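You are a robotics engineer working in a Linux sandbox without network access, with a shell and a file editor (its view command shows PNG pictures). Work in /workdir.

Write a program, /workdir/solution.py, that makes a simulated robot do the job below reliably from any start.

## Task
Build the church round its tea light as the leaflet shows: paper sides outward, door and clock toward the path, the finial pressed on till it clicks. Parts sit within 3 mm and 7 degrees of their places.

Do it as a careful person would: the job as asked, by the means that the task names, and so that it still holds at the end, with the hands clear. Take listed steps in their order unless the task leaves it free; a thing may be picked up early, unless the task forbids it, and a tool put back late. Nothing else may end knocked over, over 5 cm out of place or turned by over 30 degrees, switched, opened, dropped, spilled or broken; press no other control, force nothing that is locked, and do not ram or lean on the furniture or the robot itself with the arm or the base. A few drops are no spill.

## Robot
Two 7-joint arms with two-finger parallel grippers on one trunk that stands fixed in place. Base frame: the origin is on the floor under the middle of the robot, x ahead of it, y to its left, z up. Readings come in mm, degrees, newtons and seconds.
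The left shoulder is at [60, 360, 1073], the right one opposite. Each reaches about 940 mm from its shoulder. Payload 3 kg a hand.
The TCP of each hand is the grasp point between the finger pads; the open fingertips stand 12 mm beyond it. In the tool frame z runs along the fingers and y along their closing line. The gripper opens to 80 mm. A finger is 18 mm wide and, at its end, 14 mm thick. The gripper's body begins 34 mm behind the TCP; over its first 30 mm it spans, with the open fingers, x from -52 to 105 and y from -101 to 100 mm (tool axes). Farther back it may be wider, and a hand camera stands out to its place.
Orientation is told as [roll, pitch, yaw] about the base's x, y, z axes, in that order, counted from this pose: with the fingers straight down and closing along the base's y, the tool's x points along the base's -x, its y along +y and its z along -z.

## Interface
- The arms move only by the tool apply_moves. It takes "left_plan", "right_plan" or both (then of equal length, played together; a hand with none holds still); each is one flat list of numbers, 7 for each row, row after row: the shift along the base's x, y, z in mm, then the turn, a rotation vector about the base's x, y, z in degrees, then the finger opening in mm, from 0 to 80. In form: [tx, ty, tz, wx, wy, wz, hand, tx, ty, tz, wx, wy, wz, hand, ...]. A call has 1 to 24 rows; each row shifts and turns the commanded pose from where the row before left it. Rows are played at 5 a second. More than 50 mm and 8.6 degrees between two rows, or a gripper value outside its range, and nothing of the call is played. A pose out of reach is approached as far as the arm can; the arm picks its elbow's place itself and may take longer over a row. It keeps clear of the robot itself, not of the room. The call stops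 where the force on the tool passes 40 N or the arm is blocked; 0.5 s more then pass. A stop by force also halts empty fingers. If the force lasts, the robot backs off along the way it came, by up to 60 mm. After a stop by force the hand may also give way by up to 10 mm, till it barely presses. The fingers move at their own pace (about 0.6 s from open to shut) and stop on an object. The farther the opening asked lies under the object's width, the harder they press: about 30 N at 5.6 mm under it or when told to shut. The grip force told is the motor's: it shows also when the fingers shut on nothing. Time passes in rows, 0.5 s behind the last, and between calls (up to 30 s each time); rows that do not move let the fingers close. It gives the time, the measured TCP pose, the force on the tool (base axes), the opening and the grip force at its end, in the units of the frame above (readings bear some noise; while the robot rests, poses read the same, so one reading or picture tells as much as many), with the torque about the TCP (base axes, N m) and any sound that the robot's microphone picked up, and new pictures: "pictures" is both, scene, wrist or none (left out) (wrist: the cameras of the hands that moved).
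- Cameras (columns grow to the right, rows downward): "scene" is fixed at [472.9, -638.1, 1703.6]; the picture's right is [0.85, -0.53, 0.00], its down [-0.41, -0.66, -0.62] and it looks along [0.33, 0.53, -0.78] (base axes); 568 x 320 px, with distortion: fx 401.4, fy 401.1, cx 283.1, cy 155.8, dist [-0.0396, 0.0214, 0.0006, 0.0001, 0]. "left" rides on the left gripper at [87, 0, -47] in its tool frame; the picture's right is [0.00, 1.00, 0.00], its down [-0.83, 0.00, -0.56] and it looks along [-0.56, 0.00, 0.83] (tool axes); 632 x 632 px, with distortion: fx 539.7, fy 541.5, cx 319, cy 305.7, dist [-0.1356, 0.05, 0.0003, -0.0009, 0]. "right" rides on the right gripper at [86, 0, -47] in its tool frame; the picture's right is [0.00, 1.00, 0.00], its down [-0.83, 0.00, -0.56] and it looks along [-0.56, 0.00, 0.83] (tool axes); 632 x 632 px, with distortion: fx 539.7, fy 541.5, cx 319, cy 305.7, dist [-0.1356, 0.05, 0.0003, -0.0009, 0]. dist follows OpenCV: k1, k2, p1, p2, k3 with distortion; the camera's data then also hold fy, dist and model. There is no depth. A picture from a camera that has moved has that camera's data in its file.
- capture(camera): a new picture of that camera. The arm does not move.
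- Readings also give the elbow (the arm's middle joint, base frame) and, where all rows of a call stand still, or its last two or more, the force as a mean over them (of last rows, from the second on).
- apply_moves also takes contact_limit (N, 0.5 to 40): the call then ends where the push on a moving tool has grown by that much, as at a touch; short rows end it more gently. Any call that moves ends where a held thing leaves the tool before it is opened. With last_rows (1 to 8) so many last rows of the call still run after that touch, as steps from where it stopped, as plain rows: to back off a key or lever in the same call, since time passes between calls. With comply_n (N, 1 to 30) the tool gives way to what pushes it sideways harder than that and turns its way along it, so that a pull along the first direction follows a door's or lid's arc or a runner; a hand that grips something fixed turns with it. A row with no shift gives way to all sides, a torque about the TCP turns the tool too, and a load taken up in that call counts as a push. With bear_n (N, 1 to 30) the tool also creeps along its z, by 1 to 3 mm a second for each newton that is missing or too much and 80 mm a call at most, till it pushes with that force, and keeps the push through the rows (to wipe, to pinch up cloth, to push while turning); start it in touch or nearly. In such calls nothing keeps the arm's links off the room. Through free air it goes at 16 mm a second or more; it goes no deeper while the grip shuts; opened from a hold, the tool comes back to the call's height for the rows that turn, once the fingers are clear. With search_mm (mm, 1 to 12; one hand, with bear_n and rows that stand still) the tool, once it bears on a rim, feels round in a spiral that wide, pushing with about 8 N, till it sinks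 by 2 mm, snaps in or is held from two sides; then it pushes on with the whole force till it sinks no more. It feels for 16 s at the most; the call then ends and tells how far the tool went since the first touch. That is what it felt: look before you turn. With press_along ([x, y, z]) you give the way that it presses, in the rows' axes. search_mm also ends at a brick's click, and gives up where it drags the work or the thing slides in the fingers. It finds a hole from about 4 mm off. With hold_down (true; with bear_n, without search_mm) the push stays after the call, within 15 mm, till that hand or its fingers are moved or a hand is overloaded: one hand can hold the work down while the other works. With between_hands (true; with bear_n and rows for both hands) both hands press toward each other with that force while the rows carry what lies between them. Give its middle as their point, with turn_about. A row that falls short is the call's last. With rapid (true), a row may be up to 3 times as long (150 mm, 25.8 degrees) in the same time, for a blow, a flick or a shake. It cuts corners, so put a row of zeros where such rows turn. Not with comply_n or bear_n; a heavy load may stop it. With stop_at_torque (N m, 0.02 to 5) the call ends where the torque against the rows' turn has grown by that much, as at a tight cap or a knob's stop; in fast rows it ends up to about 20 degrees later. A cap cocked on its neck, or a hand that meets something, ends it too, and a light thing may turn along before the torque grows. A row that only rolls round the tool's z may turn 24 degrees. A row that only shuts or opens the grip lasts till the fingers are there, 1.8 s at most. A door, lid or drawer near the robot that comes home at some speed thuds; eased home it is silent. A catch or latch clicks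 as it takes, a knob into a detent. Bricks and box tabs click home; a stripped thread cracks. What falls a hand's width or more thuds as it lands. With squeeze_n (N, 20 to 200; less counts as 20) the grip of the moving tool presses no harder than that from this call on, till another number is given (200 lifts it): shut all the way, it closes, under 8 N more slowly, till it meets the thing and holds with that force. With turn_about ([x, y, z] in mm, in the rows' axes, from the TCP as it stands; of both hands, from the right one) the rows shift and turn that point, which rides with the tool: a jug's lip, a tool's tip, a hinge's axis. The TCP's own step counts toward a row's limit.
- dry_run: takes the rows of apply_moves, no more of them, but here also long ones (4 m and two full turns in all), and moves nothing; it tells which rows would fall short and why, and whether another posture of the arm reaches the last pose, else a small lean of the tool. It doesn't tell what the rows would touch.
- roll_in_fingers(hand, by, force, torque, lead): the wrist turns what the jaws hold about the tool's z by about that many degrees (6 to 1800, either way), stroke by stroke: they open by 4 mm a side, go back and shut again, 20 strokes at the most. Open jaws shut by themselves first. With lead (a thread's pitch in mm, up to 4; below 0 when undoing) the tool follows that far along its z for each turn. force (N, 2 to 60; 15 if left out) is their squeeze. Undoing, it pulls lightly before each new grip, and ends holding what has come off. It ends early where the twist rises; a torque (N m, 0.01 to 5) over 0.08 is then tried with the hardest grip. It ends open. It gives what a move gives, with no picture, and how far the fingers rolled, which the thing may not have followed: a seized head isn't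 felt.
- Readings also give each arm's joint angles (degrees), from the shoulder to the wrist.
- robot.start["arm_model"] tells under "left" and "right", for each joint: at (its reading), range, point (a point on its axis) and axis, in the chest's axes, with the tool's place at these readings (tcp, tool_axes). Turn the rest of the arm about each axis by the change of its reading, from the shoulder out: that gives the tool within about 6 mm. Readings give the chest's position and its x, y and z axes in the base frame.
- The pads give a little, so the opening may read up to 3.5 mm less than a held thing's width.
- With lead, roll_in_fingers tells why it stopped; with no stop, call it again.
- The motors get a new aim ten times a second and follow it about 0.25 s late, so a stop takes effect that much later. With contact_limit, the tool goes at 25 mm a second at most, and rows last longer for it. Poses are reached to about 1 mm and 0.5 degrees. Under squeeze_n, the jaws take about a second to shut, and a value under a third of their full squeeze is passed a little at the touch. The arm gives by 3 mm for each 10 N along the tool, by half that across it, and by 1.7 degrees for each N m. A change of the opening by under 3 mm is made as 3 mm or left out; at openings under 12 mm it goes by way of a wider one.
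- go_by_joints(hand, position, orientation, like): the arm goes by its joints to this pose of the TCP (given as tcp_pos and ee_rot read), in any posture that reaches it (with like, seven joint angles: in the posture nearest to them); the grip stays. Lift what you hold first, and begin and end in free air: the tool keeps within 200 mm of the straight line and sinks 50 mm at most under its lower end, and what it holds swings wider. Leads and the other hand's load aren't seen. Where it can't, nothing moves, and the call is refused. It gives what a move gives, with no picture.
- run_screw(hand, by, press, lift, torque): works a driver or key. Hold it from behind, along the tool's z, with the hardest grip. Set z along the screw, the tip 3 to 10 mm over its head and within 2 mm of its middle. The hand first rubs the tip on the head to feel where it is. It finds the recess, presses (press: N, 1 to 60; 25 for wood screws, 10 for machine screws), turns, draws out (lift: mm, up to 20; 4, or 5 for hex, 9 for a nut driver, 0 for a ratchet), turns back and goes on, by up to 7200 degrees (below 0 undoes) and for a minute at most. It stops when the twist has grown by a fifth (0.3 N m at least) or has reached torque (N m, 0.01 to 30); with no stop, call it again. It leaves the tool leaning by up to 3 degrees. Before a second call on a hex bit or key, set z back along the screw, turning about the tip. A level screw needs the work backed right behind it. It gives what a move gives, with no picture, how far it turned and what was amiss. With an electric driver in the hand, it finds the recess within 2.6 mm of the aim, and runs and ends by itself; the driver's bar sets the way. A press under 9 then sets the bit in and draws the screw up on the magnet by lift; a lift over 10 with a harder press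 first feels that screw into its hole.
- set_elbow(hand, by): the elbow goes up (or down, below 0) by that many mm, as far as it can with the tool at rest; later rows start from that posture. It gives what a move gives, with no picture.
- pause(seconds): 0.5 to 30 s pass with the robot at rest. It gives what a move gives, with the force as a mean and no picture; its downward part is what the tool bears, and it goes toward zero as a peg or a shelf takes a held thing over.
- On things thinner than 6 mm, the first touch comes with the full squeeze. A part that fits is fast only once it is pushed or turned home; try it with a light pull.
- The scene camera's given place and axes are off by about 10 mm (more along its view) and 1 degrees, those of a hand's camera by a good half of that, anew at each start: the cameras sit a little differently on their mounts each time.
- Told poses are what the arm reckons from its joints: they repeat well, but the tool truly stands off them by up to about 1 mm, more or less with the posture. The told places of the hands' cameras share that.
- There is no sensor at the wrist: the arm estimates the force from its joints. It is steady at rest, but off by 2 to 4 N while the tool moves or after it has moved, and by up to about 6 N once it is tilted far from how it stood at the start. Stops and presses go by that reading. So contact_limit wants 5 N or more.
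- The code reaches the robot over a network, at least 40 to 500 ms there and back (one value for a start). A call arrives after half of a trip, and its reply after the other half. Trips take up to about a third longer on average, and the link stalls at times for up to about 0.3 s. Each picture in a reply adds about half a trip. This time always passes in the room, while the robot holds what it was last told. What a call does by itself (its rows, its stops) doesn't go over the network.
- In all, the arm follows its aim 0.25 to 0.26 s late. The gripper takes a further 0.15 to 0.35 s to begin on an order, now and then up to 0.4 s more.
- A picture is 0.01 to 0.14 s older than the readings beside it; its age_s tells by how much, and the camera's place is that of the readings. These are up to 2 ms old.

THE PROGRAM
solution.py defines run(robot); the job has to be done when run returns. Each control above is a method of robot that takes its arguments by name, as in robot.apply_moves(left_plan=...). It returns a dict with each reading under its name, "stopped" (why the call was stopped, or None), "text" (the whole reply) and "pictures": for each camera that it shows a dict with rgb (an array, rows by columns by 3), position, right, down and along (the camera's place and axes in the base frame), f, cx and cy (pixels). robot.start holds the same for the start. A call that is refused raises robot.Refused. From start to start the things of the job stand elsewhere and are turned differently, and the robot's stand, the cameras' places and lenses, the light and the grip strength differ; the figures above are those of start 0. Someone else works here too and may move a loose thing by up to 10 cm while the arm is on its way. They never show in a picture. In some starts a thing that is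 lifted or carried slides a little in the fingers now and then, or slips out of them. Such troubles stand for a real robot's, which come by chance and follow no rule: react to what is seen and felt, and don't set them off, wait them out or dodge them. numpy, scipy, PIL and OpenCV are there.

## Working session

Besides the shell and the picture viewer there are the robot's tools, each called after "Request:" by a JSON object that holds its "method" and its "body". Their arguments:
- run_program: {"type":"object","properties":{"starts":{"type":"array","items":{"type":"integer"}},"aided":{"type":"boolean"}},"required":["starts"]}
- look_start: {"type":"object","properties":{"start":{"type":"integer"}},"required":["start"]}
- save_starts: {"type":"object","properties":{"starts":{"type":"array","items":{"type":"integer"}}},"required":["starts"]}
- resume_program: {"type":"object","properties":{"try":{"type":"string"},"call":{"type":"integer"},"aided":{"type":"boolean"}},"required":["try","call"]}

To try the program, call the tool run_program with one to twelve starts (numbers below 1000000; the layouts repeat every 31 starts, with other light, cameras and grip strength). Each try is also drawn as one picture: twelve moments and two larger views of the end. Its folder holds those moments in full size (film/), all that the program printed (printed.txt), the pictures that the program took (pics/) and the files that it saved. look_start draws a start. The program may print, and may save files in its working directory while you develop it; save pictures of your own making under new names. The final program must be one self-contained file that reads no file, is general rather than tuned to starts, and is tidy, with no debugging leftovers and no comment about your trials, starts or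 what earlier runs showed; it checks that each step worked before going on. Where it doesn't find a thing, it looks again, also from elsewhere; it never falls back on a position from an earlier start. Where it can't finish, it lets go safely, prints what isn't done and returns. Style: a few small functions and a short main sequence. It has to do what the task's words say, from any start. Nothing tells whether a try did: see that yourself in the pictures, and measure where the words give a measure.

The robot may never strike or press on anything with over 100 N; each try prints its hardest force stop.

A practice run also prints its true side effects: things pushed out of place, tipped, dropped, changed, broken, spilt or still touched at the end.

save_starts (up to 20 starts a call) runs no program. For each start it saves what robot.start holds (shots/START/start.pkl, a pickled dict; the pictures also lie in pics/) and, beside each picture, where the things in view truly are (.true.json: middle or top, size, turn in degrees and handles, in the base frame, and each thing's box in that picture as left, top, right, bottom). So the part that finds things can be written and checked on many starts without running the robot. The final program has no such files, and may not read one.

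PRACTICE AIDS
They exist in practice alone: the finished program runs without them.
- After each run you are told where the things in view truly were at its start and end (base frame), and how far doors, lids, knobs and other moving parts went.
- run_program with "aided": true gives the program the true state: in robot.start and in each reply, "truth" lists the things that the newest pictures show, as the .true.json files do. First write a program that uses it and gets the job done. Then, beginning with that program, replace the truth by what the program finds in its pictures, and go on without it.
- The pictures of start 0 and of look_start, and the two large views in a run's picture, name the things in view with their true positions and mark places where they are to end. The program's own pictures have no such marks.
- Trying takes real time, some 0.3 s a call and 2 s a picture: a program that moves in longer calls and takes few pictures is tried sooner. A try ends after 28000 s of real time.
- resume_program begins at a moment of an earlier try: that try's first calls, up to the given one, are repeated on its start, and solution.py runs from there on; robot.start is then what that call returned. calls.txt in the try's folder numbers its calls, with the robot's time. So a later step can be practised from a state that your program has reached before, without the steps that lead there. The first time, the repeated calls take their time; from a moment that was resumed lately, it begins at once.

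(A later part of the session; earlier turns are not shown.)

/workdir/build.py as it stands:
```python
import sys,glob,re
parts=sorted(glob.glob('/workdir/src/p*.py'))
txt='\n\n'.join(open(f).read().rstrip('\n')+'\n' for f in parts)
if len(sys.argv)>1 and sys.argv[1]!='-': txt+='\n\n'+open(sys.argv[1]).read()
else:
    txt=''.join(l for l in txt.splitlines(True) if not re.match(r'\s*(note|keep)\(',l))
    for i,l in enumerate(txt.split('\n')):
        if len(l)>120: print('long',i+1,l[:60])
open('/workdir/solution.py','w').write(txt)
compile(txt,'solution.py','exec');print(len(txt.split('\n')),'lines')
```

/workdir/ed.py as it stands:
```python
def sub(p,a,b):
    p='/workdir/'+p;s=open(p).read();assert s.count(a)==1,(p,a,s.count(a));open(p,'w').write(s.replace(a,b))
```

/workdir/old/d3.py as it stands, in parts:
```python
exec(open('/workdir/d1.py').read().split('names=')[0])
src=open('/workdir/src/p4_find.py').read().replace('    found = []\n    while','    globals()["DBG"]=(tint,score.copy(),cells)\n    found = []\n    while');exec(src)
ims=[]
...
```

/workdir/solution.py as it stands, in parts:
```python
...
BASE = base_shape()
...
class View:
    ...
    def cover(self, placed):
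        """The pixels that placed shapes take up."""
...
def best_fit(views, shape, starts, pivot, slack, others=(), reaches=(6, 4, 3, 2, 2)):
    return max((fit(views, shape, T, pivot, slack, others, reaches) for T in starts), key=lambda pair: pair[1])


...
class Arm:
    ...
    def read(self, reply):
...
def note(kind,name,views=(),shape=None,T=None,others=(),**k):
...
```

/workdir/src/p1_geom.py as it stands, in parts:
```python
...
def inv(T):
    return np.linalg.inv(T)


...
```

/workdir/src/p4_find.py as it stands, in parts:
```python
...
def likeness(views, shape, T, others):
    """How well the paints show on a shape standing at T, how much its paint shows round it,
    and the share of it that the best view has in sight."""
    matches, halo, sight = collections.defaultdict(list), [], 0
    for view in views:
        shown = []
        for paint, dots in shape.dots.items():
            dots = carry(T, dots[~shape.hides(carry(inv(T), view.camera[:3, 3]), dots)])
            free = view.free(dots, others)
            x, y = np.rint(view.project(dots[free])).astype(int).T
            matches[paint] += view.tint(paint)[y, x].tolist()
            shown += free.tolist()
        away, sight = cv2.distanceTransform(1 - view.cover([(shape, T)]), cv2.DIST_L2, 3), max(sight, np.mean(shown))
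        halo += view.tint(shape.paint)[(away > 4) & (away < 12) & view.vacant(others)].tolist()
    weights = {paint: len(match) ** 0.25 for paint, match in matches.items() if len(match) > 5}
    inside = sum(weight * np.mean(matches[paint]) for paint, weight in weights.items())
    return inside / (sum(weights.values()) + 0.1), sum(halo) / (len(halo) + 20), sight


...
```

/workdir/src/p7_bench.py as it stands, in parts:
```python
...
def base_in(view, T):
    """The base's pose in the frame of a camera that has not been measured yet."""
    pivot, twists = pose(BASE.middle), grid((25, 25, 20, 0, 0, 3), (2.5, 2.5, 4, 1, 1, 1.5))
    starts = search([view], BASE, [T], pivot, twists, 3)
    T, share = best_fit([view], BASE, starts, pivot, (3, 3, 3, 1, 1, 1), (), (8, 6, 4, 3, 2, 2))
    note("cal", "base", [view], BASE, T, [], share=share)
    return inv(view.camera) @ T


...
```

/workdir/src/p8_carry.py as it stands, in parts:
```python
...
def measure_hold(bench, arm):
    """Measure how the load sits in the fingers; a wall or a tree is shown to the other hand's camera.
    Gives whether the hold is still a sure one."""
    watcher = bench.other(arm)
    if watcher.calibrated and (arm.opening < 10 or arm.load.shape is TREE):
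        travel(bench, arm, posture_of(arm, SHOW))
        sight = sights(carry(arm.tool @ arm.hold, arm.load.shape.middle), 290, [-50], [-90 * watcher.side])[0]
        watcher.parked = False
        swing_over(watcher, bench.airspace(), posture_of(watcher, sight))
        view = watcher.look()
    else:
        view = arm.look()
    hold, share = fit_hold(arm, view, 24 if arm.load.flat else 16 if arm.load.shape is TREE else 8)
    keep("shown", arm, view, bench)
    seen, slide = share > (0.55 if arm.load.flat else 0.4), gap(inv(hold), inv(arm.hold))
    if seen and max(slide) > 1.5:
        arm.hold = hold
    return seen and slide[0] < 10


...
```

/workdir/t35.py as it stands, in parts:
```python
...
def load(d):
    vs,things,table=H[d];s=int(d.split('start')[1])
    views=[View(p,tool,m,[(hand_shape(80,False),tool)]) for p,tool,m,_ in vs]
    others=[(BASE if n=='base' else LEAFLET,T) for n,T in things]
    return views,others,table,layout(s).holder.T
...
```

```bash
cd /workdir && sed -n 64,66p src/p4_find.py && python3 - <<'E'
from ed import sub
sub('src/p4_find.py','''        away, sight = cv2.distanceTransform(1 - view.cover([(shape, T)]), cv2.DIST_L2, 3), max(sight, np.mean(shown))
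''','''        sight = max(sight, np.mean(shown or 0))
        away = cv2.distanceTransform(1 - view.cover([(shape, T)]), cv2.DIST_L2, 3)
''')
sub('src/p8_carry.py','''    return seen and slide[0] < 10
''','''    return seen and slide[0] < (10 if arm.load.flat else 14)
''')
E
python3 build.py && awk 'length>120' solution.py | wc -l; grep -n "note(\|keep(\|print(\|open(\|truth\|import " solution.py; python3 -m pyflakes solution.py 2>&1 | head; python3 - <<'E'
import ast,re,collections
s=open('/workdir/solution.py').read()
t=ast.parse(s)
names=[]
for n in ast.walk(t):
    if isinstance(n,(ast.FunctionDef,ast.ClassDef)): names.append(n.name)
for n in t.body:
    if isinstance(n,ast.Assign):
        for x in n.targets:
            for y in ast.walk(x):
                if isinstance(y,ast.Name): names.append(y.id)
for n in names:
    if len(re.findall(r'\b'+n+r'\b',s))<2 and not n.startswith('__'): print('unused',n)
print(sorted(((n.end_lineno-n.lineno+1,n.name) for n in ast.walk(t) if isinstance(n,ast.FunctionDef)),reverse=True)[:8])
# unused locals
for f in ast.walk(t):
    if isinstance(f,ast.FunctionDef):
        st={y.id for y in ast.walk(f) if isinstance(y,ast.Name) and isinstance(y.ctx,ast.Store)}|{a.arg for a in f.args.args}
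        ld={y.id for y in ast.walk(f) if isinstance(y,ast.Name) and isinstance(y.ctx,ast.Load)}
        u=st-ld-{'_','self'}
        if u: print(f.name,u)
E
sed -n 1,30p solution.py
```

```text
    inside = sum(weight * np.mean(matches[paint]) for paint, weight in weights.items())
    return inside / (sum(weights.values()) + 0.1), sum(halo) / (len(halo) + 20), sight

2141 lines
0
1:import collections
2:import contextlib
3:import functools
4:import itertools
6:import cv2
7:import numpy as np
8:from scipy.ndimage import gaussian_filter1d
9:from scipy.optimize import least_squares
10:from scipy.spatial import ConvexHull
11:from scipy.spatial.transform import Rotation
2139:        print(f"Not done: {', '.join(part.name for part in undone(bench))} ({trouble}).")
python3.13: No module named pyflakes
unused run
[(27, 'retrieve'), (26, 'search'), (26, 'route'), (26, 'kit'), (25, 'spots'), (24, 'seek'), (24, 'advance'), (22, 'follow')]
base_in {'share'}
import collections
import contextlib
import functools
import itertools

import cv2
import numpy as np
from scipy.ndimage import gaussian_filter1d
from scipy.optimize import least_squares
from scipy.spatial import ConvexHull
from scipy.spatial.transform import Rotation

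# ---------------------------------------------------------------- poses (4 x 4, mm)

UP = np.array([0.0, 0.0, 1.0])


def pose(at=(0, 0, 0), roll=0, pitch=0, yaw=0):
    T = np.eye(4)
    T[:3, :3] = Rotation.from_euler("xyz", [roll, pitch, yaw], degrees=True).as_matrix()
    T[:3, 3] = at
    return T


def frame(at, axes):
    """The pose of a point and three axes."""
    T = pose(at)
    T[:3, :3] = Rotation.from_matrix(np.array(axes).T).as_matrix()
    return T
```

```bash
cd /workdir && cat src/p2_kit.py; sed -n 100,290p src/p4_find.py
```

```text
# ---------------------------------------------------------------- the kit and the hand, in their own frames
# A part's origin is the middle of its underside; its front (paper, clock, path) faces -y.

DOWN = pose(pitch=180)
SLOTS = (-63, -21, 21, 63)
STUB = -24.7
PAPER = (-4, -2.9)
OBLONG = oblong(48, 0, 66)
GABLE = [(-44, 0), (44, 0), (44, 74), (0, 118), (-44, 74)]


def chamfered(x, y, z, cut, paint):
    x, y = sorted(x), sorted(y)
    top = [(i, j, z[1]) for i in (x[0] + cut, x[1] - cut) for j in (y[0] + cut, y[1] - cut)]
    return Solid([(i, j, k) for i in x for j in y for k in (z[0], z[1] - cut)] + top, paint)


def peg(z, y=0):
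    return chamfered((-6, 6), (y - 6, y + 6), (z, z + 8), 1.5, "wood")


def base_shape():
    inner, groove, outer, across = (-9, -3.35), (-3.35, 3.35), (3.35, 9), (-9, 9)
    bars = ((groove, groove), (inner, inner), (outer, (-9, 3.35)), (across, outer))
    posts = [chamfered(i * (48 + np.array(x)), j * (52 + np.array(y)), (20, 82.2), 1.2, "white")
             for i in (-1, 1) for j in (-1, 1) for x, y in bars]
    holes = [circle(19.7, 20, count=40), circle(11.55, 20, (-98, -30)), circle(11.55, 20, (98, -30))]
    return Shape([box((-120, 120), (-75, 75), (0.4, 20), "white")] + posts, [(np.array(h), UP) for h in holes],
                 [Solid([(x, y, z + i) for x, y, z in hole for i in (-1, 1)], "wood") for hole in holes], 4)


def roof_shape():
    halves = [slab([(0, 60), (i * 59.9, 0), (i * 53.7, 0), (0, 53.7)], (-66, 66), "green") for i in (-1, 1)]
    stub = [slab([(0, 59.9), (i * 17, 43), (i * 17, 83), (0, 83)], (STUB - 17, STUB + 17), "white") for i in (-1, 1)]
    return Shape(halves + stub + [peg(83, STUB)], step=2.5)


def block_shape(height, paint, marks=()):
    return Shape([box((-17, 17), (-17, 17), (0, height), paint), peg(height)], marks=marks, step=1.5)


def wall_shape(outline, marks):
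    return Shape([slab(outline, (-3, 3), "wood")], marks=[slab(outline, PAPER, "paper")] + marks)


BASE = base_shape()
ROOF = roof_shape()
HOLDER = Shape([box((-58, 58), (-82.5, 82.5), (0, 18), "wood")], step=3)
WALL = wall_shape(OBLONG, [box((x - 7, x + 7), PAPER, (18, 48), "gold") for x in (-24, 0, 24)])
DOOR_GABLE = wall_shape(GABLE, [box((-13, 13), PAPER, (0, 47), "red")])
BLUE_GABLE = wall_shape(GABLE, [slab(dial(16, 59), PAPER, "blue")])
WALLS = (WALL, BLUE_GABLE, DOOR_GABLE)
CLOCK = block_shape(30, "red", [slab(dial(10, 15.5), (-18, -16), "dial")])
BELFRY = block_shape(40, "white")
SPIRE = Shape([Solid(square(17, 17, 0) + square(17, 17, 16.6) + square(5, 5, 55), "green"),
               turned([(2.5, 55), (2.5, 61.5), (1, 63)], "wood")], step=1.5)
FINIAL = Shape([turned([(7, 0), (7, 11)], "gold"),
                turned([(7, 11), (9.5, 14.2), (9.5, 21.7), (2.2, 30)], "gold")], step=1)
TEA_LIGHT = Shape([turned([(19, 0), (19, 18)], "white"), turned([(2.5, 18), (4.5, 24), (0.7, 36)], "gold")], step=1.5)
TREE = Shape([turned([(12, 16), (17.5, 26), (17, 42), (2, 95)], "bristle"), turned([(10.9, 0), (10.9, 16)], "wood")])
TREE_FOOT = Shape([turned([(11, 0.4), (11, 15.7)], "wood")], step=1, veils=[turned([(15, 22), (17.5, 28), (17, 42)])])
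LEAFLET = Shape([Solid([(x, y, z) for x in (-210, 210) for y, z in ((0, 5.5), (150, 265.5), (152, 264), (2, 4))],
                       "white")], step=8)


@functools.lru_cache(None)
def hand_shape(opening, whole=True):
    """The fingers at an opening and, if whole, the gripper's body, its camera and the wrist."""
    solids = []
    for side in (-1, 1):
        def level(half, near, far, z):
            return [(x, side * (opening / 2 + y), z) for x in (-half, half) for y in (near, far)]
        solids += [Solid(level(9, 0, 14, 12) + level(9, 0, 15, -6.5)),
                   Solid(level(10, 6, 16, -6.5) + level(11, 12, 28, -25) + level(11, 12, 28, -34))]
    if whole:
        solids += [Solid(square(20, 101, -34) + square(31, 104, -100) + square(31, 95, -150)),
                   box((-52, -26), (-19, 19), (-84, -44)),
                   slab([(71, -62), (91, -45), (108, -64), (92, -83), (25, -104), (25, -90)], (-18, 18))]
    return Shape(solids, step=5)


def tip_shape(opening):
    """The bright plates that the hand's camera sees on the fingertips."""
    return Shape([box((10.08, 10.1), side * (opening / 2 + np.array([9, 13.8])), (-6.65, 8.85), "white")
                  for side in (-1, 1)], step=1)
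    """The merit and the pose that are best within spans (per axis of a level frame) of the guesses."""
    pivot, coarse = level_pivot(shape, guesses[0]), max(1, max(spans[:3]) / 8)
    degree = np.degrees(1.5 * coarse / np.linalg.norm(shape.corners[:, :2] - shape.middle[:2], axis=1).max())
    twists = grid(spans, (coarse, coarse, 2 * coarse, degree, degree, degree))
    starts = search(views, shape, guesses, pivot, twists, 1 + coarse, others, 6 if shape is FINIAL else 4, True)
    return max((judge(views, shape, T, others, slack) for T in starts), key=first)


def find(views, shape, rests, turns, centre, radius, others, count, enough=0.72, rise=0):
    """Poses of a shape lying in one of its rests near centre, with their merits, the best first."""
    found = []
    for spot in spots(views, shape, rests[0], centre, radius, others, count):
        if found and max(map(first, found)) > enough:
            break
        near = best_views(views, spot + patch(shape, rests[0])[0] * UP, others)
        for rest in rests if near else ():
            size, whole = np.ptp(shape.corners, axis=0).max(), 360 if lean(rest) > 20 else 360 / turns
            step = 0 if whole < 20 else 30 if size < 70 else 15
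            middle = pose(-patch(shape, rest)[0] * [1, 1, 0]) @ rest
            guesses = [pose(spot, yaw=yaw) @ middle for yaw in np.arange(0, whole, step or 360)]
            span = np.clip(size / 2.5, 10, 24)
            slack = (3, 3, 0.3 + rise / 4, 0.01, 0.01, 3)
            merit, T = locate(near, shape, guesses, others, (span, span, rise, 0, 0, step / 2), slack)
            found.append((merit, T))
            if 0.35 < merit < 0.85:
                finer = locate(near, shape, [T], others, (7, 7, 0, 0, 0, step / 6), slack)
                found[-1] = max(found[-1], finer, key=first)
    return sorted(found, key=first, reverse=True)


def scan(views, shape, poses):
    """How well a shape lies along the pictures' edges and on its paints, at many poses that differ by a shift."""
    def pixels(view, points):
        return view.project(spread(poses, points).reshape(-1, 3)).reshape(len(poses), -1, 2).astype(np.float32)

    total = 0
    for view in views:
        eye = carry(inv(poses.mean(0)), view.camera[:3, 3])
        index = shape.showing(eye)
        index = index[::len(index) // 36 + 1]
        where = pixels(view, shape.points[index])
        x, y = unit(pixels(view, shape.points[index] + shape.along[index]) - where).transpose(2, 0, 1)
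        grain = cv2.remap(view.grain(4), where, None, cv2.INTER_NEAREST)
        shown = {paint: dots[~shape.hides(eye, dots)] for paint, dots in shape.dots.items()}
        tints = [cv2.remap(view.tint(paint), pixels(view, dots[::int(len(dots) ** 0.6)]), None, cv2.INTER_NEAREST)
                 for paint, dots in shown.items() if len(dots)]
        total += (grain[..., 0] * (y * y - x * x) - grain[..., 1] * 2 * x * y).mean(1) + np.hstack(tints).mean(1) / 2
    return total / len(views)


def landings(views, shape, turn, cells, room):
    """The two best poses, with their scores, of a shape that is turned so and has come down over one of the cells."""
    poses = np.tile(turn @ pose(-shape.middle), (len(cells), 1, 1))
    poses[:, :3, 3] += cells
    points = spread(poses, skins(shape.solids, 8))
    heights = room.heights(points, 0)
    drop = (np.minimum(heights, room.table + 20) - points[..., 2]).max(1) + turn[2, 3]
    poses[:, 2, 3] += drop
    buried = (heights > np.maximum(points[..., 2] + drop[:, None] + 3, room.table + 22)).mean(1)
    scores = scan(views, shape, poses) - np.minimum(3 * buried, 0.5)
    elsewhere = np.linalg.norm(cells - cells[scores.argmax()], axis=1) > 25
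    return [(scores[i], poses[i]) for i in (scores.argmax(), np.where(elsewhere, scores, -9).argmax())]


def clearance(points, others):
    """About how far points are from the nearest known thing, below 0 within it."""
    return np.min([solid.distance(carry(inv(T), points)) for shape, T in others for solid in shape.solids], 0)


def settle(views, shape, T, room, others):
    """The merit and the pose that refine a rough one: level or, if that fits clearly better, leaning."""
    pivot, found = pose(shape.middle) @ frame((0, 0, 0), T[:3, :3]), []
    for spans, steps, slack, bonus in (((6, 6, 0, 0, 0, 10), 2, LEVEL, 0.04),
                                       ((4, 4, 9, 10, 10, 10), (2, 2, 3, 5, 5, 5), [3] * 6, 0)):
        start = search(views, shape, [T], pivot, grid(spans, steps), 2.5, others, 1, True)[0]
        fitted, share = fit(views, shape, start, pivot, slack, others, (8, 6, 4, 3, 2, 2))
        paint, halo, sight = likeness(views, shape, fitted, others)
        points = carry(fitted, np.vstack([shape.middle, skins(shape.solids, 4)]))
        depth = clearance(points, others)
        buried = np.mean((depth < -1.5) & (points[:, 2] > room.table + 21) | (points[:, 2] < room.table - 3))
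        merit = (2 * share + paint - halo) / 3 * min(1, sight / 0.4) - 3 * max(0, buried - 0.08 * (shape in WALLS))
        found.append(((merit + bonus) * (depth[0] > 1), fitted))
    return max(found, key=first)


def rummage(views, shape, turns, centre, radius, room, others):
    """The merit and the pose of a shape that has fallen near centre and lies about in one of the turns."""
    cells = grid((radius, radius, 0, 0, 0, 0), 6 if radius > 50 else 3)[:, :3]
    cells = cells[np.linalg.norm(cells, axis=1) < radius] + centre * [1, 1, 0]
    rough = sorted((pair for turn in turns for pair in landings(views, shape, turn, cells, room)), key=first)
    return max((settle(views, shape, T, room, others) for _, T in rough[-14:]), key=first)


# ---------------------------------------------------------------- finding a fallen wall by its straight edges


def strokes(view):
    """The straight edges in a picture, each as the sight lines of its two ends."""
    image = (np.sqrt(view.rgb[..., 1:].mean(2) + 10) * 15.5).astype(np.uint8)
    ends = cv2.createLineSegmentDetector().detect(image)[0].reshape(-1, 2, 2)
    return view.rays(ends[np.linalg.norm(ends[:, 0] - ends[:, 1], axis=1) > 24]).reshape(-1, 2, 3)


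def clues(view, others):
    """Per pixel, the grain that the known things leave unexplained, and how much it looks like a wall's face."""
    known = view.cover(view.blinds)
    for i, (shape, T) in enumerate(others):
        for x, y in np.rint(view.edges(shape, T, others[:i] + others[i + 1:])[1]).astype(int).tolist():
            cv2.circle(known, (x, y), 3, 1, -1)
    face = cv2.dilate(np.maximum(view.tint("paper"), view.tint("wood")), disc(2))
    return np.dstack([view.grain(2) * ((1 - known) * cv2.dilate(face, disc(4)))[..., None], face])


def clues_at(view, image, points):
    """The clues at points in space, 0 outside the picture."""
    pixels = view.project(points.reshape(-1, 3))
    x, y = np.rint(pixels).clip(0, view.size - 1).astype(int).T
    return (image[y, x] * view.inside(pixels)[:, None]).reshape(points.shape)


def support(view, image, starts, ends):
    """How much of straight lines in space shows among the clues, in mm."""
    x, y = unit(view.project(ends.reshape(-1, 3)) - view.project(starts.reshape(-1, 3))).T.reshape(2, *ends.shape[:-1])
    grain = sum(clues_at(view, image, starts + share * (ends - starts)) for share in np.linspace(0.05, 0.95, 8)) / 8
    return (grain[..., 0] * (y * y - x * x) - grain[..., 1] * 2 * x * y) * np.linalg.norm(ends - starts, axis=-1)


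def new_edges(views, images, centre, radius, others):
    """The clearest straight edges in space near centre, a point on the table, that no known thing accounts for."""
    seen, found = [(view.camera[:3, 3], strokes(view)) for view in views], [np.zeros((0, 2, 3))]
    for (eye, rays), (other, lines) in itertools.permutations(seen, 2):
        normals = unit(np.cross(lines[:, 0], lines[:, 1]))
        depths = (normals @ (other - eye))[:, None] / (rays @ normals.T + 1e-9).transpose(0, 2, 1)
        ends = eye + rays[:, None] * depths[..., None]
        good = (np.linalg.norm((ends - centre)[..., :2], axis=3) < radius + 70).all(2)
        good &= (abs(ends[..., 2] - centre[2] - 95) < 98).all(2)
        good &= abs(np.linalg.norm(ends[:, :, 0] - ends[:, :, 1], axis=2) - 60) < 42
        found.append(ends[good & (abs(unit(np.cross(rays[:, 0], rays[:, 1])) @ normals.T) < 0.97)])
    ends = np.vstack(found)
    each = np.array([support(view, image, ends[:, 0], ends[:, 1]) for view, image in zip(views, images)])
    score, best = (each.clip(0).sum(0) + each.min(0)) * (clearance(ends.mean(1), others) > 3), []
    while len(best) < 40 and score.max(initial=0) > 0:
        best.append(ends[score.argmax()])
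        score[np.minimum(*(abs(ends - line).max((1, 2)) for line in (best[-1], best[-1][::-1]))) < 5] = 0
    return best


def hinged(outline, start, end):
    """The poses of a wall with an outline that has a corner at the start of a line and a side along it."""
    def along(point, way):
        across = unit(np.cross(way, (0.001, 1, 0.002)))
        return frame(point, [across, np.cross(way, across), way])

    sides = [along(corner - (0, 3, 0), unit(outline[i - step] - corner))
             for i, corner in enumerate(outline) for step in (1, len(outline) - 1)]
    swings = np.array([along(start, unit(end - start)) @ pose(yaw=yaw) for yaw in range(0, 360, 4)])
    return (swings[:, None] @ inv(np.array(sides))).reshape(-1, 4, 4)


def wall_guesses(views, shape, centre, radius, others):
    """The likeliest poses of a wall, leaning anyhow, that has one of its corners at an end of a new edge."""
    images, found, guesses = [clues(view, others) for view in views], [], []
    outline = np.array([(x, 0, z) for x, z in (OBLONG if shape is WALL else GABLE)], float)
    inner = np.vstack([shape.middle + share * (outline - shape.middle) for share in (0.4, 0.8)])
    for line in new_edges(views, images, centre, radius, others):
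        poses = np.vstack([hinged(outline, *line), hinged(outline, *line[::-1])])
        poses, edges, paint = poses[spread(poses, outline)[..., 2].min(1) > centre[2] - 4], 0, 0.3
        for view, image in zip(views, images):
            side = np.sign(((view.camera[:3, 3] - poses[:, :3, 3]) * poses[:, :3, 1]).sum(1))
            face = spread(poses, outline) + 3 * (side[:, None] * poses[:, :3, 1])[:, None]
            edges += support(view, image, face, np.roll(face, 1, 1)).sum(1)
            paint += clues_at(view, image, spread(poses, inner))[..., 2].mean(1)
        found += [(edges[i] * paint[i], poses[i]) for i in (edges * paint).argsort()[-6:]]
    for _, T in sorted(found, key=first, reverse=True):
        corners = carry(T, outline)
        if all(np.linalg.norm(corners[:, None] - carry(other, outline), axis=2).min(1).max() > 8 for other in guesses):
            guesses.append(T)
    return guesses[:12]


def rummage_wall(views, shape, centre, radius, room, others):
    """The merit and the pose of a wall that has fallen near centre."""
    guesses = [max((T, T @ pose(yaw=180)), key=lambda T: likeness(views, shape, T, others)[0])
               for T in wall_guesses(views, shape, centre, radius, others)]
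    return max((settle(views, shape, T, room, others) for T in guesses), key=first, default=(0, None))
```

```bash
cd /workdir && python3 - <<'E'
from ed import sub
sub('src/p7_bench.py','''    T, share = best_fit([view], BASE, starts, pivot, (3, 3, 3, 1, 1, 1), (), (8, 6, 4, 3, 2, 2))
    note("cal", "base", [view], BASE, T, [], share=share)
    return inv(view.camera) @ T
''','''    return inv(view.camera) @ best_fit([view], BASE, starts, pivot, (3, 3, 3, 1, 1, 1), (), (8, 6, 4, 3, 2, 2))[0]
''')
s=open('src/p1_geom.py').read()
print(s[:200])
if not s.startswith('"""'):
    s='''"""Build the church round its tea light.

The hands' cameras find and measure everything by fitting the kit's shapes to the edges and paints in their pictures.
Each part is then taken, lined up over its seat, felt into it and looked at again, in the leaflet's order.
The main sequence, run, stands at the end.
"""
'''+s
    open('src/p1_geom.py','w').write(s)
E
cat build.py; python3 build.py && awk 'length>120' solution.py | wc -l; python3 -c "import solution" && head -12 solution.py && cp -r src bak/src_051 && cp solution.py bak/solution_051.py
```

```text
import collections
import contextlib
import functools
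import itertools

import cv2
import numpy as np
from scipy.ndimage import gaussian_filter1d
from scipy.optimize import least_squares
from scipy.sp
import sys,glob,re
parts=sorted(glob.glob('/workdir/src/p*.py'))
txt='\n\n'.join(open(f).read().rstrip('\n')+'\n' for f in parts)
if len(sys.argv)>1 and sys.argv[1]!='-': txt+='\n\n'+open(sys.argv[1]).read()
else:
    txt=''.join(l for l in txt.splitlines(True) if not re.match(r'\s*(note|keep)\(',l))
    for i,l in enumerate(txt.split('\n')):
        if len(l)>120: print('long',i+1,l[:60])
open('/workdir/solution.py','w').write(txt)
compile(txt,'solution.py','exec');print(len(txt.split('\n')),'lines')
2146 lines
0
"""Build the church round its tea light.

The hands' cameras find and measure everything by fitting the kit's shapes to the edges and paints in their pictures.
Each part is then taken, lined up over its seat, felt into it and looked at again, in the leaflet's order.
The main sequence, run, stands at the end.
"""
import collections
import contextlib
import functools
import itertools

import cv2
```

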